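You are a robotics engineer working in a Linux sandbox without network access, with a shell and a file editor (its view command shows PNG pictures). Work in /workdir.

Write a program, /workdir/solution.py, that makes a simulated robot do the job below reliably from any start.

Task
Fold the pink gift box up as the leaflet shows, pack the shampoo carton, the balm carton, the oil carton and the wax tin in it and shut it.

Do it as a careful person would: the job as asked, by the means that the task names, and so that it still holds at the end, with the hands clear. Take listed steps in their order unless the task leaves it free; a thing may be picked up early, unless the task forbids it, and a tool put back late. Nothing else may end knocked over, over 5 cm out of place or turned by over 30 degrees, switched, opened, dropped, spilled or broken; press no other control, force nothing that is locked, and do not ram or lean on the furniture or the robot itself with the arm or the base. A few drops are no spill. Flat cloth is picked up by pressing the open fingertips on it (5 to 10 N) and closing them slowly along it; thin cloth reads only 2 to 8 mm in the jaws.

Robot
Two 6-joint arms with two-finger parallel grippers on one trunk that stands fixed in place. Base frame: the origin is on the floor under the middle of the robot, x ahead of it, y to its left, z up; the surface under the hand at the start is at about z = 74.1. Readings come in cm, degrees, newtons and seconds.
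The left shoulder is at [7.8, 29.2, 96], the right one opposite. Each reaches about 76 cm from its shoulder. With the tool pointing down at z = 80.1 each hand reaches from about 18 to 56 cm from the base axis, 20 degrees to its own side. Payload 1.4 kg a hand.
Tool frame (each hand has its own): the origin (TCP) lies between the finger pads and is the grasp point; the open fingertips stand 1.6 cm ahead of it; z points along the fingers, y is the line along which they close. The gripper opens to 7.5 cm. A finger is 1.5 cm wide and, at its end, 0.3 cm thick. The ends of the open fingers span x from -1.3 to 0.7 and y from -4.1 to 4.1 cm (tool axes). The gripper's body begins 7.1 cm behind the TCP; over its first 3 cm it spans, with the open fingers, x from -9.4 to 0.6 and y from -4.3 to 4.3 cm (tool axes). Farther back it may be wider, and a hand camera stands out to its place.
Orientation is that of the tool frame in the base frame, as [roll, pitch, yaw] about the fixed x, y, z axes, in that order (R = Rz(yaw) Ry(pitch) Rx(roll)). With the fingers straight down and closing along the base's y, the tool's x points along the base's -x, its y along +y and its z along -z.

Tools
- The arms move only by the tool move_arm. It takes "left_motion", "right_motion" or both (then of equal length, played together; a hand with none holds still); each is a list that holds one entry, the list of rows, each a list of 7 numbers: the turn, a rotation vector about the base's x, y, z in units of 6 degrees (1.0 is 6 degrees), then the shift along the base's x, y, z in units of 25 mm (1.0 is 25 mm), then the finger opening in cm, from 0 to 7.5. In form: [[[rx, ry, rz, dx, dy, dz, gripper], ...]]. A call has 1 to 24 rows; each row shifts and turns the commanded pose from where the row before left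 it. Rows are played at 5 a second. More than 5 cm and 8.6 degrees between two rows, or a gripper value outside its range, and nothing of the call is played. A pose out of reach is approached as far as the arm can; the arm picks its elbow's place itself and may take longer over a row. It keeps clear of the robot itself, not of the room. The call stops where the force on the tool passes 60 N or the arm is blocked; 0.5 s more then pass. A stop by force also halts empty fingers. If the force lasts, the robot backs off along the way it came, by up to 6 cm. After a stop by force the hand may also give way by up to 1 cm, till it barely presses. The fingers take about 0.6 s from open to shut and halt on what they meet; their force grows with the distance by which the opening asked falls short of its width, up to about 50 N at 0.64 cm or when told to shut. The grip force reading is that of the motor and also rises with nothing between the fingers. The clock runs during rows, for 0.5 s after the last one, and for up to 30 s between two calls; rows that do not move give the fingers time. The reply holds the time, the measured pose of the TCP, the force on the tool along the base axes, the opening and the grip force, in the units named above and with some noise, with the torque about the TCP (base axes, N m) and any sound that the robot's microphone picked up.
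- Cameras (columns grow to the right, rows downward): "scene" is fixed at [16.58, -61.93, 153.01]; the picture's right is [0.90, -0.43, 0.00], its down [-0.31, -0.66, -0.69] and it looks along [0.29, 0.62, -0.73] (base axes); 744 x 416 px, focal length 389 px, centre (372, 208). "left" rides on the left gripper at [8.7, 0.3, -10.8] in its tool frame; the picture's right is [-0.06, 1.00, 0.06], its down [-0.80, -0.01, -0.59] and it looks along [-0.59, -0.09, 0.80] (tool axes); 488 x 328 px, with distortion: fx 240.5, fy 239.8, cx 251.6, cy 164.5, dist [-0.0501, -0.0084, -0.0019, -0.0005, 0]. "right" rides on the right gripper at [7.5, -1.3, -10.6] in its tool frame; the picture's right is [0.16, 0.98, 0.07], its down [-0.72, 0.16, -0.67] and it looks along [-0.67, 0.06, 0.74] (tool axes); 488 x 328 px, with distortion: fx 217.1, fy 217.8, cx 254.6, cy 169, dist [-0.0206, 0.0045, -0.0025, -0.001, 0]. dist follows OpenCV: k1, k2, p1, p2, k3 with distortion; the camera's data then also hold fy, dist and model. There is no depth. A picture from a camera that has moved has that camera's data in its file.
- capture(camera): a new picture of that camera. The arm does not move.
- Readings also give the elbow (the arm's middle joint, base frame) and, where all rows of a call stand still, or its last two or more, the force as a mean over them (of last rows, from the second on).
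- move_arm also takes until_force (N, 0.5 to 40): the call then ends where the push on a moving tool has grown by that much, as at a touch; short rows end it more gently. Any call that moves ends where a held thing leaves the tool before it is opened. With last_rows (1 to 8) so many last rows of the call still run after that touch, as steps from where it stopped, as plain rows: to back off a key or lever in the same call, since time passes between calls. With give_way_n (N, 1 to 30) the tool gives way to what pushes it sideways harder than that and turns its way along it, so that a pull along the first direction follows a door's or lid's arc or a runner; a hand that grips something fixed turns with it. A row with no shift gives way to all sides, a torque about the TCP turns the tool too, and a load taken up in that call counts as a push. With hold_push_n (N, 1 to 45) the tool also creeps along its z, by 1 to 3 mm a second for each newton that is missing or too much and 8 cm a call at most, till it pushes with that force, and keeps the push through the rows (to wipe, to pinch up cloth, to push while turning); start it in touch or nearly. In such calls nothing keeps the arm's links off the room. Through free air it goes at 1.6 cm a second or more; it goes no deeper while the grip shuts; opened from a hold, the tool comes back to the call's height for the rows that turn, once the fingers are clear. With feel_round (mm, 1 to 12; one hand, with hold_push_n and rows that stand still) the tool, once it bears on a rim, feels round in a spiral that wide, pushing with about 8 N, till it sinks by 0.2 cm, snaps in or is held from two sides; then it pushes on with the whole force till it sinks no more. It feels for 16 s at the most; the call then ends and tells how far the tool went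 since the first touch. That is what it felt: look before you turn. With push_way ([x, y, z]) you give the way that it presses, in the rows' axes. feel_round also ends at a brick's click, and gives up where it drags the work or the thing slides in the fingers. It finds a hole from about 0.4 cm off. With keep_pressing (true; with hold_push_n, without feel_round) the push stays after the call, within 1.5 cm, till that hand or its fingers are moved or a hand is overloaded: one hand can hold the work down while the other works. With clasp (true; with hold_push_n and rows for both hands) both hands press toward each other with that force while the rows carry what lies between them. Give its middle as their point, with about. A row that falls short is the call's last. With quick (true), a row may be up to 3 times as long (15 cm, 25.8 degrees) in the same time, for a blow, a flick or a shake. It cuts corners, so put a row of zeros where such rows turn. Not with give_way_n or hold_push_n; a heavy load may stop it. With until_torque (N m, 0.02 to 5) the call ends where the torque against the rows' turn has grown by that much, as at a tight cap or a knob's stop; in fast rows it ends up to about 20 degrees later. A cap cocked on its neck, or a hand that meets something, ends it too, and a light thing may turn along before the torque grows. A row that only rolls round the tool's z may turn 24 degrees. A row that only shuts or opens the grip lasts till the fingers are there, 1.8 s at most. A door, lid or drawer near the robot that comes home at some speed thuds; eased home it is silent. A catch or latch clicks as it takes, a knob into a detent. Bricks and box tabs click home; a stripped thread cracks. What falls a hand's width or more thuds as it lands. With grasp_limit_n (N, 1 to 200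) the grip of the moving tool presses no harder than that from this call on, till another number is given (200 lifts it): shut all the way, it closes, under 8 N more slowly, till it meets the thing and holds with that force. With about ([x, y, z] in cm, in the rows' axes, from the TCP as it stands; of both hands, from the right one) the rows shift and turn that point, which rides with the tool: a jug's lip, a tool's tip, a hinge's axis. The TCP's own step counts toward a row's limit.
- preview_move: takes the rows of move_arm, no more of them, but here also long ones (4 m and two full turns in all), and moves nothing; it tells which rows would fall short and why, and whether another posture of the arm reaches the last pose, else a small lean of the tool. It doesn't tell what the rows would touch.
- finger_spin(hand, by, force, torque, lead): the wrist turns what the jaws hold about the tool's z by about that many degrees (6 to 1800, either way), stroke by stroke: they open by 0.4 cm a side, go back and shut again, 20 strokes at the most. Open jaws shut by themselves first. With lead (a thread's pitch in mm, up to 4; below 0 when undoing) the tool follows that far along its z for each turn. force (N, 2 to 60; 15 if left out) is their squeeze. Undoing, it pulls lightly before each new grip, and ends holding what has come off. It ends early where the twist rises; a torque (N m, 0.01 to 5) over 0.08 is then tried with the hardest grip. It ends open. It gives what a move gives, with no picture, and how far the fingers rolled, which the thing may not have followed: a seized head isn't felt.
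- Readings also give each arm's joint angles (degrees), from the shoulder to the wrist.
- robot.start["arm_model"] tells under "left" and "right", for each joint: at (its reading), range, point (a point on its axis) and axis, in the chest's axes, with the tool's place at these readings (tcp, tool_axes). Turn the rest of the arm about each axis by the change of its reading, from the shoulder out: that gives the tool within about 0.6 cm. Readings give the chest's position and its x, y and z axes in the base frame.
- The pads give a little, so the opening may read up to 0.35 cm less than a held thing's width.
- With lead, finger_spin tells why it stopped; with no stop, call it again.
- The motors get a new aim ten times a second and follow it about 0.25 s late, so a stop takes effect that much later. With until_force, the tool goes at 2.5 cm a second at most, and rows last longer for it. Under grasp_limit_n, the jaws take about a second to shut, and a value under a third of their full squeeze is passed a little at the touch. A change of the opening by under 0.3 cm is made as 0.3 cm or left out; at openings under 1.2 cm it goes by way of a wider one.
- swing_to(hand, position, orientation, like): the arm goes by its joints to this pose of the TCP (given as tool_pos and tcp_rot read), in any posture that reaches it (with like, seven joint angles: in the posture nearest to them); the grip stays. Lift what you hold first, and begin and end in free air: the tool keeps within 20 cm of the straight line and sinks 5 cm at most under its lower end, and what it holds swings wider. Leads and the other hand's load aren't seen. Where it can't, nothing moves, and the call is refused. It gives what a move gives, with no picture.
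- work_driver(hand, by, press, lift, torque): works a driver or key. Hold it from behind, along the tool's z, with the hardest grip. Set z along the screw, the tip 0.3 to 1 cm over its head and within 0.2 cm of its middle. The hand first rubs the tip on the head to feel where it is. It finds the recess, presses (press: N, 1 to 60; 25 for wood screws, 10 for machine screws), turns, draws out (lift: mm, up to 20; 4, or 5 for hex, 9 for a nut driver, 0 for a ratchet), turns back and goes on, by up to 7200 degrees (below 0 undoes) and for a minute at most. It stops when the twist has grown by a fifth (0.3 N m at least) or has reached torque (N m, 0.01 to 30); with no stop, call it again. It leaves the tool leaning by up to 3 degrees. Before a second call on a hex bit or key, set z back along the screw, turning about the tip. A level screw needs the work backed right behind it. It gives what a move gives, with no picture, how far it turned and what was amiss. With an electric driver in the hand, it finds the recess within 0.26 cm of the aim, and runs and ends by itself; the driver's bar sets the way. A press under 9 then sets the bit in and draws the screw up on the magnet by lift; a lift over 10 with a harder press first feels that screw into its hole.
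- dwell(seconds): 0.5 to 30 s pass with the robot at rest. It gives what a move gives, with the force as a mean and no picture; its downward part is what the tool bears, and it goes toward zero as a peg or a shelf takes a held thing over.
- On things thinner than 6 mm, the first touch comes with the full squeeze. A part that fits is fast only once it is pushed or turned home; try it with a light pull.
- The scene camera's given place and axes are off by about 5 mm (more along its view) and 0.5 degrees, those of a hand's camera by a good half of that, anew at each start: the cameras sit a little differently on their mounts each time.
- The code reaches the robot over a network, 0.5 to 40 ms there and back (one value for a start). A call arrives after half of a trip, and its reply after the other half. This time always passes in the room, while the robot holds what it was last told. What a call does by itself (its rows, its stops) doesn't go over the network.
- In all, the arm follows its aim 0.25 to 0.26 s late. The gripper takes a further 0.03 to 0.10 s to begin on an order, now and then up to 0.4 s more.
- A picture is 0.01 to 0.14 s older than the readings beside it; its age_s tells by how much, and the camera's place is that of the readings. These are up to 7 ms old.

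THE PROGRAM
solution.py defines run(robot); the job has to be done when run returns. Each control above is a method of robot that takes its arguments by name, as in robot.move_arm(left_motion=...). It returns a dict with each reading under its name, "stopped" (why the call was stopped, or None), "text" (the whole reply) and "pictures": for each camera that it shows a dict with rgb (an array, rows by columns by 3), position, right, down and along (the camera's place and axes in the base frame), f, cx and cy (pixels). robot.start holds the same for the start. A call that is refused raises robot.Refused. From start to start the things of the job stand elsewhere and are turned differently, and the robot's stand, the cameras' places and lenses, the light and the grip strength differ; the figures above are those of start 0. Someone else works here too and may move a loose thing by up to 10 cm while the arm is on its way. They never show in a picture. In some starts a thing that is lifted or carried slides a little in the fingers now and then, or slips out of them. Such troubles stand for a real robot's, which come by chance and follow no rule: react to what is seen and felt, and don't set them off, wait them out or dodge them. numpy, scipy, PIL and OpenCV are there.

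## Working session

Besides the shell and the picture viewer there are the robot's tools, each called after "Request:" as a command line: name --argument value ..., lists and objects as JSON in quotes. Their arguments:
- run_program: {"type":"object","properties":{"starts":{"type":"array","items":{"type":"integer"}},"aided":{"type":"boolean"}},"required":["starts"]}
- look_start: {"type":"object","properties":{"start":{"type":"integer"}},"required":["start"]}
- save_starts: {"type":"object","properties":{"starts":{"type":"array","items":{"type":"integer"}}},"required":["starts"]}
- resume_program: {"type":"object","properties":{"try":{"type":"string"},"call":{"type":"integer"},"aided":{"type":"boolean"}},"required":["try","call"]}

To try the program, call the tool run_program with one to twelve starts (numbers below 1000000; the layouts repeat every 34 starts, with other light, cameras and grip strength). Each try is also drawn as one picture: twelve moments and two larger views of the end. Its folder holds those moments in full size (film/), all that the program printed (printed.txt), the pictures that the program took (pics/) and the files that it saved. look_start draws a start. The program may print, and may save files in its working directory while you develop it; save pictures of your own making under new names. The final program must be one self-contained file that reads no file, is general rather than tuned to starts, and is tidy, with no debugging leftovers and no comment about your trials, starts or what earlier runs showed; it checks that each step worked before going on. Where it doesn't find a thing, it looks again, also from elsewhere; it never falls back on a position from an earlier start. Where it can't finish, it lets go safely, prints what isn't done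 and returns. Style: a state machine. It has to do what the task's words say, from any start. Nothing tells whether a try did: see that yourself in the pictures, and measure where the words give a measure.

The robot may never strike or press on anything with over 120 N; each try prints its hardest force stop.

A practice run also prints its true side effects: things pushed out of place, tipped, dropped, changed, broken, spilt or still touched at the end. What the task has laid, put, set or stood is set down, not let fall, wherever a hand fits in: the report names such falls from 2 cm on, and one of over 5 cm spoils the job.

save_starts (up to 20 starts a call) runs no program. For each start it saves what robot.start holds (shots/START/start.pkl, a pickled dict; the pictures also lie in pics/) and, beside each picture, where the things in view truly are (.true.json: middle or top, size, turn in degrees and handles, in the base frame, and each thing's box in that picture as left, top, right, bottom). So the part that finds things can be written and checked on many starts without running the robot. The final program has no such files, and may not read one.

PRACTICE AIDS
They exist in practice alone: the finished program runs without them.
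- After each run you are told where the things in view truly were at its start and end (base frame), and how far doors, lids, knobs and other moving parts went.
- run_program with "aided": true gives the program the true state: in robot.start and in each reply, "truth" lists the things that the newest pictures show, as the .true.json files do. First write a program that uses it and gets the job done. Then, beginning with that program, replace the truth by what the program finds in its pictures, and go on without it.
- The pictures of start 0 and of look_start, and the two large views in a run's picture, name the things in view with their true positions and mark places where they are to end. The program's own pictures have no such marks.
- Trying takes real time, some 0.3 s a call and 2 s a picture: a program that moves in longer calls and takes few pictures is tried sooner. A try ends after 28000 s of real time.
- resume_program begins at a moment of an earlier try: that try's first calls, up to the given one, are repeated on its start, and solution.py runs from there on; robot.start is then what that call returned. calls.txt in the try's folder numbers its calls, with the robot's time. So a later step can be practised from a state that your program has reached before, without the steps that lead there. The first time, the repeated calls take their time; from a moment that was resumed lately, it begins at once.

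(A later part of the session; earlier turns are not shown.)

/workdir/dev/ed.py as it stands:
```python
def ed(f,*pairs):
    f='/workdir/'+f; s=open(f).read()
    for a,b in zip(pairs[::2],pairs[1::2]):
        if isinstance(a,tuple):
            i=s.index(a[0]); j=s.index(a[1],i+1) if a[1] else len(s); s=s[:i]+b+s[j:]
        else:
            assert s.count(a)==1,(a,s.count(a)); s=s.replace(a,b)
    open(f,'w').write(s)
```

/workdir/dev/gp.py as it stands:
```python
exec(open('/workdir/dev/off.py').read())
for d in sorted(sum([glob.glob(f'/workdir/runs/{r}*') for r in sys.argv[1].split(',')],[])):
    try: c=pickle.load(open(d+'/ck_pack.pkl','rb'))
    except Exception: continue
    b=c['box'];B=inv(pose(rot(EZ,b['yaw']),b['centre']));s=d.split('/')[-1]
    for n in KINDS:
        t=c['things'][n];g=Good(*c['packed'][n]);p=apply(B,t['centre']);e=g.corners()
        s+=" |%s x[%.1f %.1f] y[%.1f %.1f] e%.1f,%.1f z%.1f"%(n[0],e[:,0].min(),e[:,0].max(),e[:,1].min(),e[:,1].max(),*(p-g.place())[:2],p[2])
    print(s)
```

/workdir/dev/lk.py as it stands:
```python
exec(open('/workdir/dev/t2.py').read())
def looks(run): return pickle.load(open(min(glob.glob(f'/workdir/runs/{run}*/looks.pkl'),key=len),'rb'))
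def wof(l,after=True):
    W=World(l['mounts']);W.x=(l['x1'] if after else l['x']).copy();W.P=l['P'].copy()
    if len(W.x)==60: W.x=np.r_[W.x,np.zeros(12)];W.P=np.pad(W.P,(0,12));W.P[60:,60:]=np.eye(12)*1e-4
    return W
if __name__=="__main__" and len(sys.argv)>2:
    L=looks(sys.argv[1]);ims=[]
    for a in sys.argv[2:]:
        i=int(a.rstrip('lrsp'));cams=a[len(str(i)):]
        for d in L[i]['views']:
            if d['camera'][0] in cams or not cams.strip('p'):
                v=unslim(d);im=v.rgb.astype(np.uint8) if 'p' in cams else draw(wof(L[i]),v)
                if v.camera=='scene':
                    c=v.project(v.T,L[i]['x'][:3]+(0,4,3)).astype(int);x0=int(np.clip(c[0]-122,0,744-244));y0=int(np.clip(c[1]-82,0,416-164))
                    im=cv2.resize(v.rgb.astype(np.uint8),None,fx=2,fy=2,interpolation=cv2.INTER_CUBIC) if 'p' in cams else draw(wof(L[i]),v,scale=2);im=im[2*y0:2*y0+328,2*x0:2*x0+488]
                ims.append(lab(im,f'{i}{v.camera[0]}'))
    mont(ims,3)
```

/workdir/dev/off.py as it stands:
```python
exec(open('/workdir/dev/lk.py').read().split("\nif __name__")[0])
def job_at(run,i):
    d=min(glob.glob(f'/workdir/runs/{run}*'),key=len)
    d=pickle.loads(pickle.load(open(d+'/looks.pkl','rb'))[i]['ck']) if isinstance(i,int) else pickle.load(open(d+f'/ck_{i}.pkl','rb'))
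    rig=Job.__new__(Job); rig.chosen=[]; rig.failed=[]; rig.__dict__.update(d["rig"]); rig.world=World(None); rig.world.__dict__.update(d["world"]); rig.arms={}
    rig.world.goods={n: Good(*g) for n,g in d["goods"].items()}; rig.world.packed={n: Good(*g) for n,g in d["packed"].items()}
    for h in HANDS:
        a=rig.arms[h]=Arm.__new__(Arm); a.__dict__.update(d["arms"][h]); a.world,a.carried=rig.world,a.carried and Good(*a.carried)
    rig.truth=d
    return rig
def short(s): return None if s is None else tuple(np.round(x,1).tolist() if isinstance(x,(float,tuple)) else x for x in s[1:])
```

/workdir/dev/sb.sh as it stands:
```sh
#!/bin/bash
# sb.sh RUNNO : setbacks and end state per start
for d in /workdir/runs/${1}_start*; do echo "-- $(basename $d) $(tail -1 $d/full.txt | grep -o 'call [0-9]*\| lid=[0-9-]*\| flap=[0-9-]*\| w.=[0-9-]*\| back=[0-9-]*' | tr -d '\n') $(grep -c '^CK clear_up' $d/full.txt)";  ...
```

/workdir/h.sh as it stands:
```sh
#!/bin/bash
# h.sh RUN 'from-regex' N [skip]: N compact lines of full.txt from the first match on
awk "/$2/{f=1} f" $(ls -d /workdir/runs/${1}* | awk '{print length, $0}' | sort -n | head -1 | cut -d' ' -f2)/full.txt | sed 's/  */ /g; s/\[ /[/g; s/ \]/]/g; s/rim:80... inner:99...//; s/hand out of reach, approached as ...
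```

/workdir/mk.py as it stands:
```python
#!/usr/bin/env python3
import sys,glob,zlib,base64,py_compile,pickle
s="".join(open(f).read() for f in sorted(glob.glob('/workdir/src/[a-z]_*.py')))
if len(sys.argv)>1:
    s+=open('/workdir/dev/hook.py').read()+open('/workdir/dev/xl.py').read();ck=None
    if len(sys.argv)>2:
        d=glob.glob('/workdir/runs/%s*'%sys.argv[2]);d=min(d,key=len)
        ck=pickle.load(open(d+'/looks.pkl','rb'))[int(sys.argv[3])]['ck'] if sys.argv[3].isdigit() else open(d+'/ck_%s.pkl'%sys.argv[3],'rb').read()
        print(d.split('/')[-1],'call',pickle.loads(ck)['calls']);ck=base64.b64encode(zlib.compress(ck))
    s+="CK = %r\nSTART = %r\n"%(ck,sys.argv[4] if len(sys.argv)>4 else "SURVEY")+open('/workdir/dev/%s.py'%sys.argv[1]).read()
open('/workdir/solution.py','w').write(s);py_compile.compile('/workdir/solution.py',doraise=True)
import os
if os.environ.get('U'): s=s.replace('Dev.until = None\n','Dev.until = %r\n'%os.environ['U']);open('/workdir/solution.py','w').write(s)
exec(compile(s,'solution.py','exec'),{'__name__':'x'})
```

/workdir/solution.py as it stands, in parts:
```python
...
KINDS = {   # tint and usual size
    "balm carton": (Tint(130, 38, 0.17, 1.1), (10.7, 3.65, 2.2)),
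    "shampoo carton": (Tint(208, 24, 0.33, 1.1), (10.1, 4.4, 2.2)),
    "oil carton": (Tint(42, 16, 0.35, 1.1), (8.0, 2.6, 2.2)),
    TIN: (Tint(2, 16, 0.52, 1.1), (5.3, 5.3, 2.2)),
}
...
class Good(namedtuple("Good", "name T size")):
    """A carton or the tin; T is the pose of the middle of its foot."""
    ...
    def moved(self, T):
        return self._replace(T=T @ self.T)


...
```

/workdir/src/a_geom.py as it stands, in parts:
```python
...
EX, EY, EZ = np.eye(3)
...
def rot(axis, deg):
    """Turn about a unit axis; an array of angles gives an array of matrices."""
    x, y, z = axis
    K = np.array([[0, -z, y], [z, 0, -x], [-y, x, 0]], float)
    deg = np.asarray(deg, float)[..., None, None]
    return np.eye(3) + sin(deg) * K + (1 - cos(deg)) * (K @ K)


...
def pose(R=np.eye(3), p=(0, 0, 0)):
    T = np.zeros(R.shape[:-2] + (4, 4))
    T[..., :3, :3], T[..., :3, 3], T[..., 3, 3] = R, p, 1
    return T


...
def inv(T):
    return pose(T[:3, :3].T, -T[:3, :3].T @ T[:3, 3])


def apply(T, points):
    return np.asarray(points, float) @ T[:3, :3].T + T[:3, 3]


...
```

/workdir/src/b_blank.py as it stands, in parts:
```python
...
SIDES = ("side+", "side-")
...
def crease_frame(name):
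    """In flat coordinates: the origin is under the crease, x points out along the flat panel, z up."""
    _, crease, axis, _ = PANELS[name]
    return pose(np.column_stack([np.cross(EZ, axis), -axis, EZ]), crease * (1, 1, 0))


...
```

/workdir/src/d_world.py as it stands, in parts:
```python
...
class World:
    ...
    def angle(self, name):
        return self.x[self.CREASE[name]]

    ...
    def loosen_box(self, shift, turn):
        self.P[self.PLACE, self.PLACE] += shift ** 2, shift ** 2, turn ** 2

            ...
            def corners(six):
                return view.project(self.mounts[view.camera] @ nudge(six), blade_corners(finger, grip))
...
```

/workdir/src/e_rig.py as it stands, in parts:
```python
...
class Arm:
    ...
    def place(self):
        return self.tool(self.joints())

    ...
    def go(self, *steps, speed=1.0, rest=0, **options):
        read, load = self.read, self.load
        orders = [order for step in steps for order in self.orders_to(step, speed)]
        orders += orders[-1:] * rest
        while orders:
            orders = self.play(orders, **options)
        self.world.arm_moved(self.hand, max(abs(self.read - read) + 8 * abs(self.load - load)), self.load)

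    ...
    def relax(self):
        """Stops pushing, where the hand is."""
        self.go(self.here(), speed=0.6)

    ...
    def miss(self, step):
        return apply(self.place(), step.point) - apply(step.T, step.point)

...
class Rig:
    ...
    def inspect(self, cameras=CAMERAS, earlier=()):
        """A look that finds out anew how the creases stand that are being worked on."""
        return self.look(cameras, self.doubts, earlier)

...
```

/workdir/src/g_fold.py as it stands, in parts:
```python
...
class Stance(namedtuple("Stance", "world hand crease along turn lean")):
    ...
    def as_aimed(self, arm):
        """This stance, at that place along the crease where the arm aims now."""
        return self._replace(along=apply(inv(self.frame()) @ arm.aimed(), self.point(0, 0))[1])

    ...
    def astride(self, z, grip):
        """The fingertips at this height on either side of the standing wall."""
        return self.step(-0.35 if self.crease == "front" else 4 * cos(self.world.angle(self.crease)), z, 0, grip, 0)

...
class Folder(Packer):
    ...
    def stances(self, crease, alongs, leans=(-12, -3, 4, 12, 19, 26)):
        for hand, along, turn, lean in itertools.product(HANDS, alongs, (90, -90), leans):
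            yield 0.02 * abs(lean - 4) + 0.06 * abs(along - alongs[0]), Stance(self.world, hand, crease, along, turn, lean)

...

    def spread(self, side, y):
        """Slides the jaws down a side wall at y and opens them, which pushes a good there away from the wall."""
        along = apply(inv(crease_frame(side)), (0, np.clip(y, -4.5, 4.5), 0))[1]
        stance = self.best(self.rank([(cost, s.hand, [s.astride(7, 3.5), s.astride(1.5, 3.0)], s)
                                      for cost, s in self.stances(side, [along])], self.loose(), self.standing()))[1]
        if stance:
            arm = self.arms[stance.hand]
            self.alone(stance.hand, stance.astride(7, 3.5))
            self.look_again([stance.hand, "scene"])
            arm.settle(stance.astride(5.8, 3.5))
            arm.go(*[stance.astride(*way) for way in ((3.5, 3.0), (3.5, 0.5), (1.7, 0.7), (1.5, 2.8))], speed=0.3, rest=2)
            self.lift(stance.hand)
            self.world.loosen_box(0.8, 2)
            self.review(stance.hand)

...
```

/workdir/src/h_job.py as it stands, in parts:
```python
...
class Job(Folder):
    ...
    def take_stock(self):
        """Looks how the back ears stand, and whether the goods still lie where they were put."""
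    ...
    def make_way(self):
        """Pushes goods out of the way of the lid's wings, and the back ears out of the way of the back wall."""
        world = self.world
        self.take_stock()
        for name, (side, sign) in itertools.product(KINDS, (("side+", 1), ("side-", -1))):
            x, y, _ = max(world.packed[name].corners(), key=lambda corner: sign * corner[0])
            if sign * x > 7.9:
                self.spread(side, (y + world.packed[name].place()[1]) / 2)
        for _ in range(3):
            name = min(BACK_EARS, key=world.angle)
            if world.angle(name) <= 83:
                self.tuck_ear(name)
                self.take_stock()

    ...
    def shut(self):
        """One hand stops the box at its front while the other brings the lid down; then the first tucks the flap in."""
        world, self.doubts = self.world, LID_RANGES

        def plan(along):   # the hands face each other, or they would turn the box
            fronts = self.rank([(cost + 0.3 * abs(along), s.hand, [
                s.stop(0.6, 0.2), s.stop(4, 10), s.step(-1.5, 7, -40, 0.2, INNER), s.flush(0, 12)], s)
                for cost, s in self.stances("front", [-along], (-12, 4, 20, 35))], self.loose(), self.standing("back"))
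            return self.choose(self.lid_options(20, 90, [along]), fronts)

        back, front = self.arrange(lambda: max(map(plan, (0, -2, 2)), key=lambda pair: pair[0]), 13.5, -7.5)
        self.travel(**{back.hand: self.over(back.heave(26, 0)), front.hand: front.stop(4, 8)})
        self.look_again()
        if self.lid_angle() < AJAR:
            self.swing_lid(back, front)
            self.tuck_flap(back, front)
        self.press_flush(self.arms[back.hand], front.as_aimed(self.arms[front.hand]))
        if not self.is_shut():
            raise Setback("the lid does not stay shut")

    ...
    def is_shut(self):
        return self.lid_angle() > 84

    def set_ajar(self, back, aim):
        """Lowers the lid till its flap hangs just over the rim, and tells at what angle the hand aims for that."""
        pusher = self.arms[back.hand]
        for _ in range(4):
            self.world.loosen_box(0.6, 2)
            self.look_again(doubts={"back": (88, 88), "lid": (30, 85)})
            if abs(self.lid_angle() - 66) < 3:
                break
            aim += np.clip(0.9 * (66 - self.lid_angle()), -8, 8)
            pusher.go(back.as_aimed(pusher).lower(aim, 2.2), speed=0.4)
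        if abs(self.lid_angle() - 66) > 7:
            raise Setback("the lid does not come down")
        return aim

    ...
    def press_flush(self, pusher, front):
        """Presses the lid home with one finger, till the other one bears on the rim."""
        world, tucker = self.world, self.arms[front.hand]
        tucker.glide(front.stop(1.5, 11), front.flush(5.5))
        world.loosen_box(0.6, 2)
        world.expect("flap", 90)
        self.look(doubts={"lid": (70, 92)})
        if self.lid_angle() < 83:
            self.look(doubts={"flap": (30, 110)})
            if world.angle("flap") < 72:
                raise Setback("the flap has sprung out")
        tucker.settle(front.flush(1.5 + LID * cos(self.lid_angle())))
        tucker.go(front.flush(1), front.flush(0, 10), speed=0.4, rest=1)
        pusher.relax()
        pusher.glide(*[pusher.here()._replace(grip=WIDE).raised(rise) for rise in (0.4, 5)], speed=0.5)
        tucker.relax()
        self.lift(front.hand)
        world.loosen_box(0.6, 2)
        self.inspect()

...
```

Request:
resume_program --try "127_start35" --call 896 --aided true

```text
start 35: the program ran to its end; ended at 1701 s after 284 calls; force stops 0; side effects: none; picture: runs/131_start35/film.png
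truly, at the start (base frame, cm): pink gift box middle [50.0, -9.0, 74.9], turned -7.0 degrees; shampoo carton middle [46.9, -35.9, 75.9], turned 14.0 degrees; pink gift box inside top [50.0, -8.9, 75.1], turned -7.0 degrees; balm carton middle [45.9, -46.4, 76.0], turned 150.0 degrees; oil carton middle [56.2, 32.2, 75.9], turned -156.0 degrees; wax tin middle [35.9, 27.6, 76.0], turned -88.0 degrees; pink gift box left back ear middle [39.9, 2.8, 74.9], turned to 0.0 degrees (shut 90.0, open 0.0); pink gift box left lid wing middle [42.1, 13.0, 74.9], turned to 0.0 degrees (shut 90.0, open 0.0); pink gift box left side middle [38.5, -7.6, 74.9], turned to 0.0 degrees (shut 90.0, open 0.0); pink gift box lid middle [52.5, 11.3, 74.9], turned to 0.0 degrees (shut 90.0, open 0.0); pink gift box back wall middle [51.3, 1.4, 74.9], turned to -0.0 degrees (shut 90.0, open 0.0); pink gift box lid flap middle [53.7, 20.8, 74.9], turned to 0.0 degrees (shut 90.0, open 0.0); pink gift box left front ear middle [37.2, -18.3, 74.9], turned to -0.0 degrees (shut 90.0, open 0.0); pink gift box right lid wing middle [63.0, 10.3, 74.9], turned to 0.0 degrees (shut 90.0, open 0.0); pink gift box right back ear middle [62.7, -0.1, 74.9], turned to 0.0 degrees (shut 90.0, open 0.0); pink gift box front wall middle [48.7, -19.5, 74.9], turned to -0.0 degrees (shut 90.0, open 0.0)
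truly, at the end (base frame, cm): pink gift box wall top middle [48.8, -16.4, 79.7], turned to 82.2 degrees (shut 90.0, open 0.0); pink gift box left side middle [37.6, -11.8, 77.3], turned to 89.7 degrees (shut 90.0, open 0.0); pink gift box left lid wing middle [38.2, -11.2, 77.9], turned to 97.7 degrees (shut 90.0, open 0.0); pink gift box front wall middle [48.9, -16.7, 77.3], turned to 89.4 degrees (shut 90.0, open 0.0); pink gift box inner wall middle [48.7, -16.0, 77.4], turned to 96.9 degrees (shut 90.0, open 0.0); pink gift box lid flap middle [48.6, -15.6, 77.7], turned to 86.9 degrees (shut 90.0, open 0.0); pink gift box lid middle [46.1, -8.3, 79.7], turned to 92.6 degrees (shut 90.0, open 0.0); pink gift box back wall middle [43.7, -1.1, 77.3], turned to 87.3 degrees (shut 90.0, open 0.0); pink gift box right lid wing middle [54.4, -5.8, 77.8], turned to 91.7 degrees (shut 90.0, open 0.0); pink gift box right side middle [55.0, -6.0, 77.3], turned to 89.2 degrees (shut 90.0, open 0.0)
truly, parts that move: pink gift box left back ear turns from 90 (shut) to 0 (open) degrees: 0 at the start, 0 to 91.9 on the way, 91.9 at the end; pink gift box left lid wing turns from 90 (shut) to 0 (open) degrees: 0 at the start, 0 to 98.6 on the way, 97.7 at the end; pink gift box left side turns from 90 (shut) to 0 (open) degrees: 0 at the start, 0 to 90.3 on the way, 89.7 at the end; pink gift box lid turns from 90 (shut) to 0 (open) degrees: 0 at the start, 0 to 92.6 on the way, 92.6 at the end; pink gift box back wall turns from 90 (shut) to 0 (open) degrees: -0 at the start, -0 to 90.6 on the way, 87.3 at the end; pink gift box lid flap turns from 90 (shut) to 0 (open) degrees: 0 at the start, 0 to 110.9 on the way, 86.9 at the end; pink gift box left front ear turns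 from 90 (shut) to 0 (open) degrees: -0 at the start, -0 to 89.6 on the way, 89.6 at the end; pink gift box right lid wing turns from 90 (shut) to 0 (open) degrees: 0 at the start, 0 to 92.2 on the way, 91.7 at the end
```

```bash
cd /workdir && ./h.sh 131 . 16; dev/sb.sh 131
```

```text
 r [1.6 4.1 7.7] m [0. -0. 0.3] F [0 0 0] g4.1/13 
 r [1.4 4. 1.1] m [-0.2 -0.2 -0.3] F [0 -1 -2] g4.1/12 
 r [1.4 4. 1.2] m [0. -0. 0.1] F [-4 -2 -2] g4.1/12 
 r [1.5 3.9 1.2] m [0.1 -0. -0.1] F [0 0 0] g5.1/0 
 r [1.4 3.9 3.3] m [-0. -0. -0.2] F [0 0 0] g5.1/0 
 r [1.5 4. 3.6] m [0. -0. 0.1] F [1 1 0] g4.3/7 
 r [1.4 3.9 1.2] m [-0. -0.1 -0.1] F [2 1 -6] g4.3/6 
 r [1.4 3.8 1.1] m [-0.1 -0.2 -0.1] F [0 0 -3] g5.1/0 
 r [1.6 4. 3.7] m [0.1 -0. 0.2] F [-2 0 0] g5.1/0 
 r [1.6 4. 3.8] m [0.2 0.1 0.3] F [-1 -2 0] g3.2/0 
 r [1.7 4.1 4.2] m [0.3 0.1 0.7] F [3 1 0] g5.1/0 
 r [1.9 4.1 7.6] m [0.2 0. 0.1] F [1 0 0] g5.1/0 
 look#0 c910 rs 0.89 [-0.2 0.2 -0.3 -0.2] 
== pack
 look#1 c913 lrs 0.88 [-0.2 0.1 -0.3 -0.2] 
 drag [46.5 -8. 32.5]
-- 131_start35 call 1180 w-=98 lid=93 back=87 flap=87 w+=92 1
1 the left arm can't reach there settle ['pack', 'f', 'stow']
|b x[-7.2 -3.2] y[-5.1 5.9] z1.4 |s x[-3.4 6.2] y[0.7 6.0] z1.3 |o x[4.6 7.1] y[-7.0 0.6] z1.3 |w x[-2.2 2.8] y[-5.3 -0.3] z1.4
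```

```bash
cd /workdir && awk '/pick oil/{n++} n==2' runs/127_start6/full.txt | awk '/stow/{f=1} f' | sed 's/  */ /g; s/\[ /[/g; s/ \]/]/g' | cut -c1-110 | head -16; python3 - <<'E'
exec(open('/workdir/dev/off.py').read())
L=looks('127_start6')
for k in range(152,164):
    l=L[k];b=l['box'];B=inv(pose(rot(EZ,b['yaw']),b['centre']));c=pickle.loads(l['ck'])
    print(k,l['call'],*[n[0]+str(apply(B,l['things'][n]['centre']).round(1)) for n in list(KINDS)[1:3]],*[n[0]+str(Good(*g).corners()[:,1].min().round(1)) for n,g in c['packed'].items()])
print(L[160]['things']['oil carton']['size'])
for d in sorted(glob.glob('runs/127_*')):
    l=looks(d[5:])[-1];W=wof(l);print(d[5:],round(W.angle('back')+W.angle('lid')-90,1),round(l['ang']['back']+l['ang']['lid']-90,1))
E
```

```text
 stow Grasp(hand='right', turn=0, lean=30)
 r [5.5 -3. 8.4] m [-0.2 -0.1 -0.1] F [-1 -1 0] g2.5/13 
 look#156 c1536 r 0.80 [0.1 0. -0.3 -0.3] 
 r [5.5 -2.5 7.2] m [-0.2 0.1 -0.2] F [-1 0 0] g2.5/12 
 r [5.6 -2.5 7.2] m [-0. 0.1 -0.2] F [0 -1 0] g2.5/13 
 r [5.7 -2.5 7.2] m [-0. 0. -0.2] F [1 0 0] g2.5/12 
 look#157 c1540 r 0.73 [0.1 0. -0.3 -0.3] 
 r [5.8 -2.5 4.7] m [0.1 0.1 0.2] F [0 -1 -1] g2.5/12 
 r [5.7 -2.6 4.6] m [0. -0. 0.] F [0 -1 0] g2.5/12 
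 r [5.7 -2.6 3.] m [0. 0.1 0.2] F [0 1 0] g2.5/12 
 r [5.5 -2.5 1.2] m [-0.2 -0.6 -0.4] F [0 0 0] g2.5/12 
 r [5.6 -3.1 0.8] m [0.1 -0.1 0.] F [0 -1 0] g2.5/12 
 r [5.5 -3.2 0.8] m [-0.1 -0.1 -0.] F [1 -1 0] g3.5/0 
 r [5.8 -3. 3.3] m [0.2 0.2 0.5] F [-1 -1 0] g3.5/0 
 r [6.1 -2.9 7.9] m [0.3 0.1 0.4] F [-2 -2 1] g3.5/0 
 look#158 c1550 rs 0.85 [0. 0. -0.3 -0.3] 
152 1506 s[1.6 5.  1.2] o[ 35.5 -27.    1. ] b-4.6 s2.8
153 1516 s[1.6 5.  1.2] o[ 35.5 -27.    1. ] b-4.6 s2.8
154 1519 s[1.6 5.  1.2] o[ 35.5 -27.    1. ] b-4.6 s2.8
155 1522 s[1.6 5.  1.2] o[ 35.5 -27.    1. ] b-4.6 s2.8
156 1536 s[1.6 5.  1.2] o[ 5.6 -3.4  9.1] b-4.6 s2.8
157 1540 s[1.6 5.  1.2] o[ 5.6 -3.4  7.6] b-4.6 s2.8
158 1550 s[1.6 4.9 1.2] o[ 5.5 -3.4  1.3] b-4.6 s2.8 o-5.9
159 1553 s[1.6 4.9 1.2] o[ 5.5 -3.4  1.3] b-4.5 s3.0 o-5.9
160 1567 s[1.6 4.9 1.2] o[ 5.5 -3.4  1.3] b-4.5 s3.0 o-5.9
161 1571 s[1.6 4.9 1.2] o[ 5.5 -3.4  1.3] b-4.5 s3.0 o-5.9
162 1581 s[1.6 4.9 1.2] o[ 5.5 -3.4  1.3] b-4.5 s3.0 o-5.9 w-4.3
163 1591 s[1.6 4.9 1.2] o[ 5.5 -3.4  1.3] b-4.6 s3.2 o-7.2 w-4.1
[7.7, 2.5, 2.3]
127_start14 89.1 92.4
127_start2 88.8 92.1
127_start35 6.2 6.3
127_start36 89.0 92.2
127_start39 87.6 92.5
127_start40 86.5 90.3
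127_start48 88.3 90.0
127_start6 15.2 14.9
```

```bash
cd /workdir && grep -n "def crease_frame" -A8 src/b_blank.py && python3 - <<'E'
exec(open('dev/ed.py').read())
ed('src/g_fold.py','''    def spread(self, side, y):
        """Slides the jaws down a side wall at y and opens them, which pushes a good there away from the wall."""
        along = apply(inv(crease_frame(side)), (0, np.clip(y, -4.5, 4.5), 0))[1]
''','''    def spread(self, wall, along):
        """Slides the jaws down a wall and opens them, which pushes a good there away from the wall."""
        along, more = (np.clip(along, -6, 6), 0.6) if wall == "front" else (np.clip(along, -4.5, 4.5), 0)
''','self.stances(side, [along])]','self.stances(wall, [along])]',
'''            arm.go(*[stance.astride(*way) for way in ((3.5, 3.0), (3.5, 0.5), (1.7, 0.7), (1.5, 2.8))], speed=0.3, rest=2)
''','''            arm.go(*[stance.astride(z, grip + more) for z, grip in ((3.5, 3), (3.5, 0.5), (1.7, 0.7), (1.5, 2.7))], speed=0.3, rest=2)
''')
ed('src/h_job.py','''        for name, (side, sign) in itertools.product(KINDS, (("side+", 1), ("side-", -1))):
            x, y, _ = max(world.packed[name].corners(), key=lambda corner: sign * corner[0])
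            if sign * x > 7.9:
                self.spread(side, (y + world.packed[name].place()[1]) / 2)
''','''        for _, name, wall in itertools.product(range(2), KINDS, ("front", *SIDES)):
            good = world.packed[name].moved(inv(crease_frame(wall)))
            out, along, _ = max(good.corners(), key=lambda corner: corner[0])
            if out > (-1.65 if wall == "front" else -1.25):
                self.spread(wall, (along + good.place()[1]) / 2)
                self.take_stock()
''',"out of the way of the lid's wings, and","out of the way of the wings and the flap, and",
'''        self.press_flush(self.arms[back.hand], front.as_aimed(self.arms[front.hand]))
        if not self.is_shut():''','''        flush = self.press_flush(self.arms[back.hand], front.as_aimed(self.arms[front.hand]))
        if not flush or not self.is_shut():''',
'''till the other one bears on the rim."""''','''till the other one bears on the rim; tells whether it got there."""''',
'''speed=0.4, rest=1)
        pusher.relax()''','''speed=0.4, rest=1)
        flush = tucker.miss(front.flush(0))[2] < 0.9
        pusher.relax()''','''        world.loosen_box(0.6, 2)
        self.inspect()

    def clear_up''','''        world.loosen_box(0.6, 2)
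        self.inspect()
        return flush

    def clear_up''')
E
grep -h "F \[.*-[0-9]*\] g1.8" runs/1[12][0-9]_start*/full.txt | sed 's/  */ /g; s/\[ /[/g; s/ \]/]/g' | awk '{gsub(/[][]/,""); if ($12<-6) printf "%s/%s ", $8,$12}'; ./mk.py x2 127_start6 162 PACK
```

```text
101:def crease_frame(name):
102-    """In flat coordinates: the origin is under the crease, x points out along the flat panel, z up."""
103-    _, crease, axis, _ = PANELS[name]
104-    return pose(np.column_stack([np.cross(EZ, axis), -axis, EZ]), crease * (1, 1, 0))
105-
106-
107-def panel_blocks(poses):
108-    return [(T, np.append(PANELS[name].outline.min(0), 0), np.append(PANELS[name].outline.max(0), BOARD))
109-            for name, T in poses.items()]
0.2/-12 -0./-10 0.1/-12 0./-25 -0./-11 0.1/-12 -0./-9 0.2/-12 0.2/-9 0./-26 0.1/-11 0.3/-13 0.1/-12 0.4/-8 0.3/-12 0.7/-7 0.2/-11 0.3/-12 0.4/-13 0.1/-13 -0.1/-12 -0.3/-11 -0.1/-13 0.6/-25 0.1/-13 -0.2/-11 0.1/-9 0.4/-12 0.5/-12 127_start6 call 1581
```

Request:
resume_program --try "127_start6" --call 1581 --aided true

```text
start 6: the program ran to its end; ended at 2221 s after 132 calls; force stops 0; side effects: care box lid is still touched; picture: runs/132_start6/film.png
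truly, at the start (base frame, cm): pink gift box middle [50.7, 5.0, 74.1], turned 0.0 degrees; shampoo carton middle [42.9, 43.4, 75.0], turned 44.0 degrees; pink gift box inside top [50.7, 5.2, 74.3], turned 0.0 degrees; balm carton middle [38.0, -36.3, 75.1], turned -124.0 degrees; oil carton middle [59.1, -35.0, 75.1], turned 164.0 degrees; wax tin middle [32.5, -5.3, 75.1], turned -33.0 degrees; pink gift box left back ear middle [39.2, 15.5, 74.1], turned to 0.0 degrees (shut 90.0, open 0.0); pink gift box left side middle [39.2, 5.0, 74.1], turned to 0.0 degrees (shut 90.0, open 0.0); pink gift box left lid wing middle [40.2, 25.8, 74.1], turned to 0.0 degrees (shut 90.0, open 0.0); pink gift box back wall middle [50.7, 15.6, 74.1], turned to -0.0 degrees (shut 90.0, open 0.0); pink gift box left front ear middle [39.2, -5.7, 74.1], turned to -0.0 degrees (shut 90.0, open 0.0); pink gift box lid middle [50.7, 25.6, 74.1], turned to 0.0 degrees (shut 90.0, open 0.0); pink gift box inner wall middle [50.7, -10.8, 74.1], turned to 0.0 degrees (shut 90.0, open 0.0); pink gift box front wall middle [50.7, -5.5, 74.1], turned to -0.0 degrees (shut 90.0, open 0.0); pink gift box wall top middle [50.7, -8.2, 74.1], turned to -0.0 degrees (shut 90.0, open 0.0); pink gift box lid flap middle [50.6, 35.1, 74.1], turned to 0.0 degrees (shut 90.0, open 0.0)
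truly, at the end (base frame, cm): pink gift box lid flap middle [35.9, -9.0, 81.7], turned to 25.4 degrees (shut 90.0, open 0.0); pink gift box wall top middle [36.1, -8.6, 78.9], turned to 83.5 degrees (shut 90.0, open 0.0); pink gift box inner wall middle [36.2, -8.2, 76.6], turned to 95.6 degrees (shut 90.0, open 0.0); pink gift box lid middle [39.1, -0.3, 80.5], turned to 81.3 degrees (shut 90.0, open 0.0); pink gift box front wall middle [36.0, -8.9, 76.5], turned to 89.4 degrees (shut 90.0, open 0.0); pink gift box back wall middle [41.6, 6.6, 76.5], turned to 86.2 degrees (shut 90.0, open 0.0); pink gift box left back ear middle [35.3, 8.4, 76.5], turned to 89.9 degrees (shut 90.0, open 0.0); pink gift box left lid wing middle [30.9, 2.0, 78.8], turned to 95.8 degrees (shut 90.0, open 0.0); pink gift box left side middle [30.2, 1.9, 76.5], turned to 89.0 degrees (shut 90.0, open 0.0); leaflet middle [77.3, -3.1, 87.2], turned -94.0 degrees
truly, parts that move: pink gift box left back ear turns from 90 (shut) to 0 (open) degrees: 0 at the start, -21.7 to 172 on the way, 89.9 at the end; pink gift box left side turns from 90 (shut) to 0 (open) degrees: 0 at the start, 0 to 143.9 on the way, 89 at the end; pink gift box left lid wing turns from 90 (shut) to 0 (open) degrees: 0 at the start, 0 to 172 on the way, 95.8 at the end; pink gift box back wall turns from 90 (shut) to 0 (open) degrees: -0 at the start, -0.7 to 90.7 on the way, 86.2 at the end; pink gift box left front ear turns from 90 (shut) to 0 (open) degrees: -0 at the start, -21.7 to 172 on the way, 89.6 at the end; pink gift box lid turns from 90 (shut) to 0 (open) degrees: 0 at the start, -0.4 to 88.7 on the way, 81.3 at the end; pink gift box inner wall turns from 90 (shut) to 0 (open) degrees: 0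 at the start, 0 to 108.1 on the way, 95.6 at the end; pink gift box front wall turns from 90 (shut) to 0 (open) degrees: -0 at the start, -1.3 to 90.8 on the way, 89.4 at the end
```

```bash
cd /workdir && ./h.sh 132 spread 12; grep -c spread runs/132*/full.txt; dev/sb.sh 132
```

```text
 spread front 6.2
 l [-17.8 32.5 17.5] m [-0.2 -0.1 0.1] F [-1 0 -1] g0.5/0 
 r [6.1 -7.9 7.5] m [0.1 -0. -0.] F [-1 0 -1] g3.5/0 
 look#1 c1595 rs 0.93 [0. 0. -0.3 -0.3] 
 r [5.9 -7.9 5.8] m [-0.1 -0.1 0.] F [0 0 -1] g3.5/0 
 r [6. -7.9 2.8] m [-0. -0.1 1.3] F [-1 1 -6] g3.3/0 back=2
 r [6.1 -7.9 7.5] m [0.1 -0. 0.] F [2 0 0] g3.3/0 
 look#2 c1601 rs 0.92 [0. -0. -0.3 -0.5] 
 l [-16.4 12. 20.6] m [0.1 -0. 0.2] F [-1 0 1] g0.5/0 
 r [-7.1 -18.4 20.7] m [-0.3 0.1 0.3] F [-1 -1 0] g0.6/0 
 l [-7.1 18.8 15.2] m [-0. 0.1 -0.2] F [2 0 0] g0.5/0 
 r [2.5 -11.8 15.3] m [-0.1 0. -0.1] F [1 1 1] g0.6/0 
2
-- 132_start6 call 1713 w-=96 back=86 lid=81 flap=25 w+=95 0
1 the lid does not stay shut shut ['shut']
|b x[-7.6 -3.7] y[-4.5 6.0] z1.3 |s x[-3.3 6.4] y[2.7 7.4] z1.2 |o x[3.9 7.1] y[-7.9 0.7] z1.3 |w x[-2.2 3.0] y[-4.1 1.0] z1.3
```

```bash
cd /workdir && awk '/bend_flap/{f=1} f' runs/132*/full.txt | sed 's/  */ /g; s/\[ /[/g; s/ \]/]/g' | cut -c1-110 | tail -n +8 | head -42
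```

```text
 r [-0.1 -8.5 9.9] m [-0.1 -0. -0.1] F [-1 0 -1] g0.3/0 
 r [-0. -7.9 9.] m [-0. 0.1 0.1] F [0 3 -2] g0.3/0 back=88 lid=70 flap=69
 l [0. 3.3 7.4] m [-0. 0.2 0.1] F [1 0 0] g6.2/0 
 r [-0.1 -7.5 8.5] m [-0.1 0. 0.1] F [1 2 -1] g0.3/0 back=86 lid=73 flap=80
 l [0.1 3.4 7.3] m [0. 0.3 -0.] F [1 -1 -1] g6.2/1 
 r [0.3 -7. 8.1] m [0.3 0. 0.] F [-1 2 -2] g0.2/0 flap=93
 l [0.1 3.4 7.3] m [0.1 0.3 0.] F [1 -2 2] g6.2/1 
 r [0.2 -6.5 7.9] m [0.2 -0. -0.] F [1 4 -1] g0.2/0 flap=105
 l [0.1 3.4 7.3] m [0. 0.3 -0.] F [1 -3 0] g6.2/1 
 r [0.2 -6.5 7.9] m [0.2 0. -0.1] F [1 4 0] g0.2/0 
 l [0.1 3.4 7.3] m [0. 0.3 -0.] F [1 -3 -1] g6.2/1 
 look#12 c1680 lrs 0.82 [0.1 -0. -0.3 0.6] w-:102/96 flap:76/106
 r [0.2 -6.4 7.8] m [0.2 0.1 -0.2] F [0 3 -1] g0.2/0 
 l [0. 3.3 7.3] m [0. 0.2 0.] F [0 -2 0] g6.2/0 
 r [0.2 -6.4 7.8] m [0.2 0.1 -0.2] F [-1 4 -2] g0.2/0 
 l [0. 3.4 7.3] m [0. 0.3 0.] F [0 -2 0] g6.2/1 
 look#13 c1687 lrs 0.83 [0. -0. -0.3 0.5] w-:104/96 flap:103/106
 r [0.1 -6.6 6.8] m [0.1 -0. -0.2] F [0 3 -1] g0.2/0 
 l [0.1 3.3 7.2] m [0.1 0.3 0.3] F [1 -2 -2] g6.2/0 
 r [0.2 -6.6 5.9] m [0.1 0.1 -0.3] F [-1 1 -1] g0.2/0 lid=75
 l [0.2 3. 7.2] m [0.2 0.2 0.5] F [1 -2 -4] g6.2/0 lid=73
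 l [0.3 3. 7.2] m [0.2 0.2 0.6] F [0 -3 -4] g6.2/0 
 l [0.3 3. 7.2] m [0.2 0.1 0.6] F [0 -3 -6] g6.2/0 
 l [0.3 2.9 7.2] m [0.3 0.1 0.5] F [-1 -3 -5] g6.2/1 back=88
 l [0.3 2.9 7.1] m [0.3 0.1 0.5] F [-1 -1 -6] g6.2/0 
 r [0.2 -6.7 4.9] m [0.1 -0. -0.3] F [1 2 -1] g0.2/0 back=86 lid=77
 l [0.1 2.9 6.8] m [0.1 0.1 0.5] F [0 -4 -9] g6.2/1 back=88
 r [0.1 -9.7 6.7] m [0. -0.8 -1.] F [-1 2 3] g0.2/0 back=86 flap=58
 l [0.1 2.6 6.7] m [0.1 0. 1.2] F [4 -3 -14] g6.0/1 lid=80 flap=44
 r [0.1 -7.6 10.7] m [0. 0.1 0.2] F [1 3 0] g1.8/0 back=90 lid=85
 look#14 c1703 lrs 0.75 [0. -0.2 -0.3 -0.3] w-:104/96 lid:87/85 flap:90/44
 r [0. -7.7 7.9] m [0. 0.1 0.1] F [-2 -2 0] g1.8/0 
 r [0. -7.7 7.8] m [-0. 0.1 0.] F [1 0 0] g1.8/0 
 r [0.1 -7.7 5.5] m [0.1 0. 0.5] F [1 1 -12] g1.8/0 lid=89 flap=8
 l [-0.2 5.9 5.2] m [0.2 -0. 0.3] F [-3 1 3] g5.9/0 
 l [-0.1 6.1 10.5] m [0.1 0.2 0.3] F [0 0 1] g7.5/0 
 r [-1. -6.9 5.9] m [-0.1 -0.1 0.2] F [-3 -2 1] g1.8/0 lid=87 flap=22
 r [-0.9 -6.7 8.4] m [0.1 0.2 -0.1] F [0 0 0] g1.8/0 back=86 lid=81 flap=25
 look#15 c1713 lrs 0.67 [0.1 0. -0.3 -0.7] w-:104/96 back:89/86 lid:78/81 flap:90/25
SETBACK the lid does not stay shut shut ['shut']
 cpu 28
END call 1713 t=2221 be-=90 s-=89 w-=96 back=86 fe-=90 lid=81 inner=96 front=89 rim=84 flap=25 s+=89 w+=95 fe+
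```

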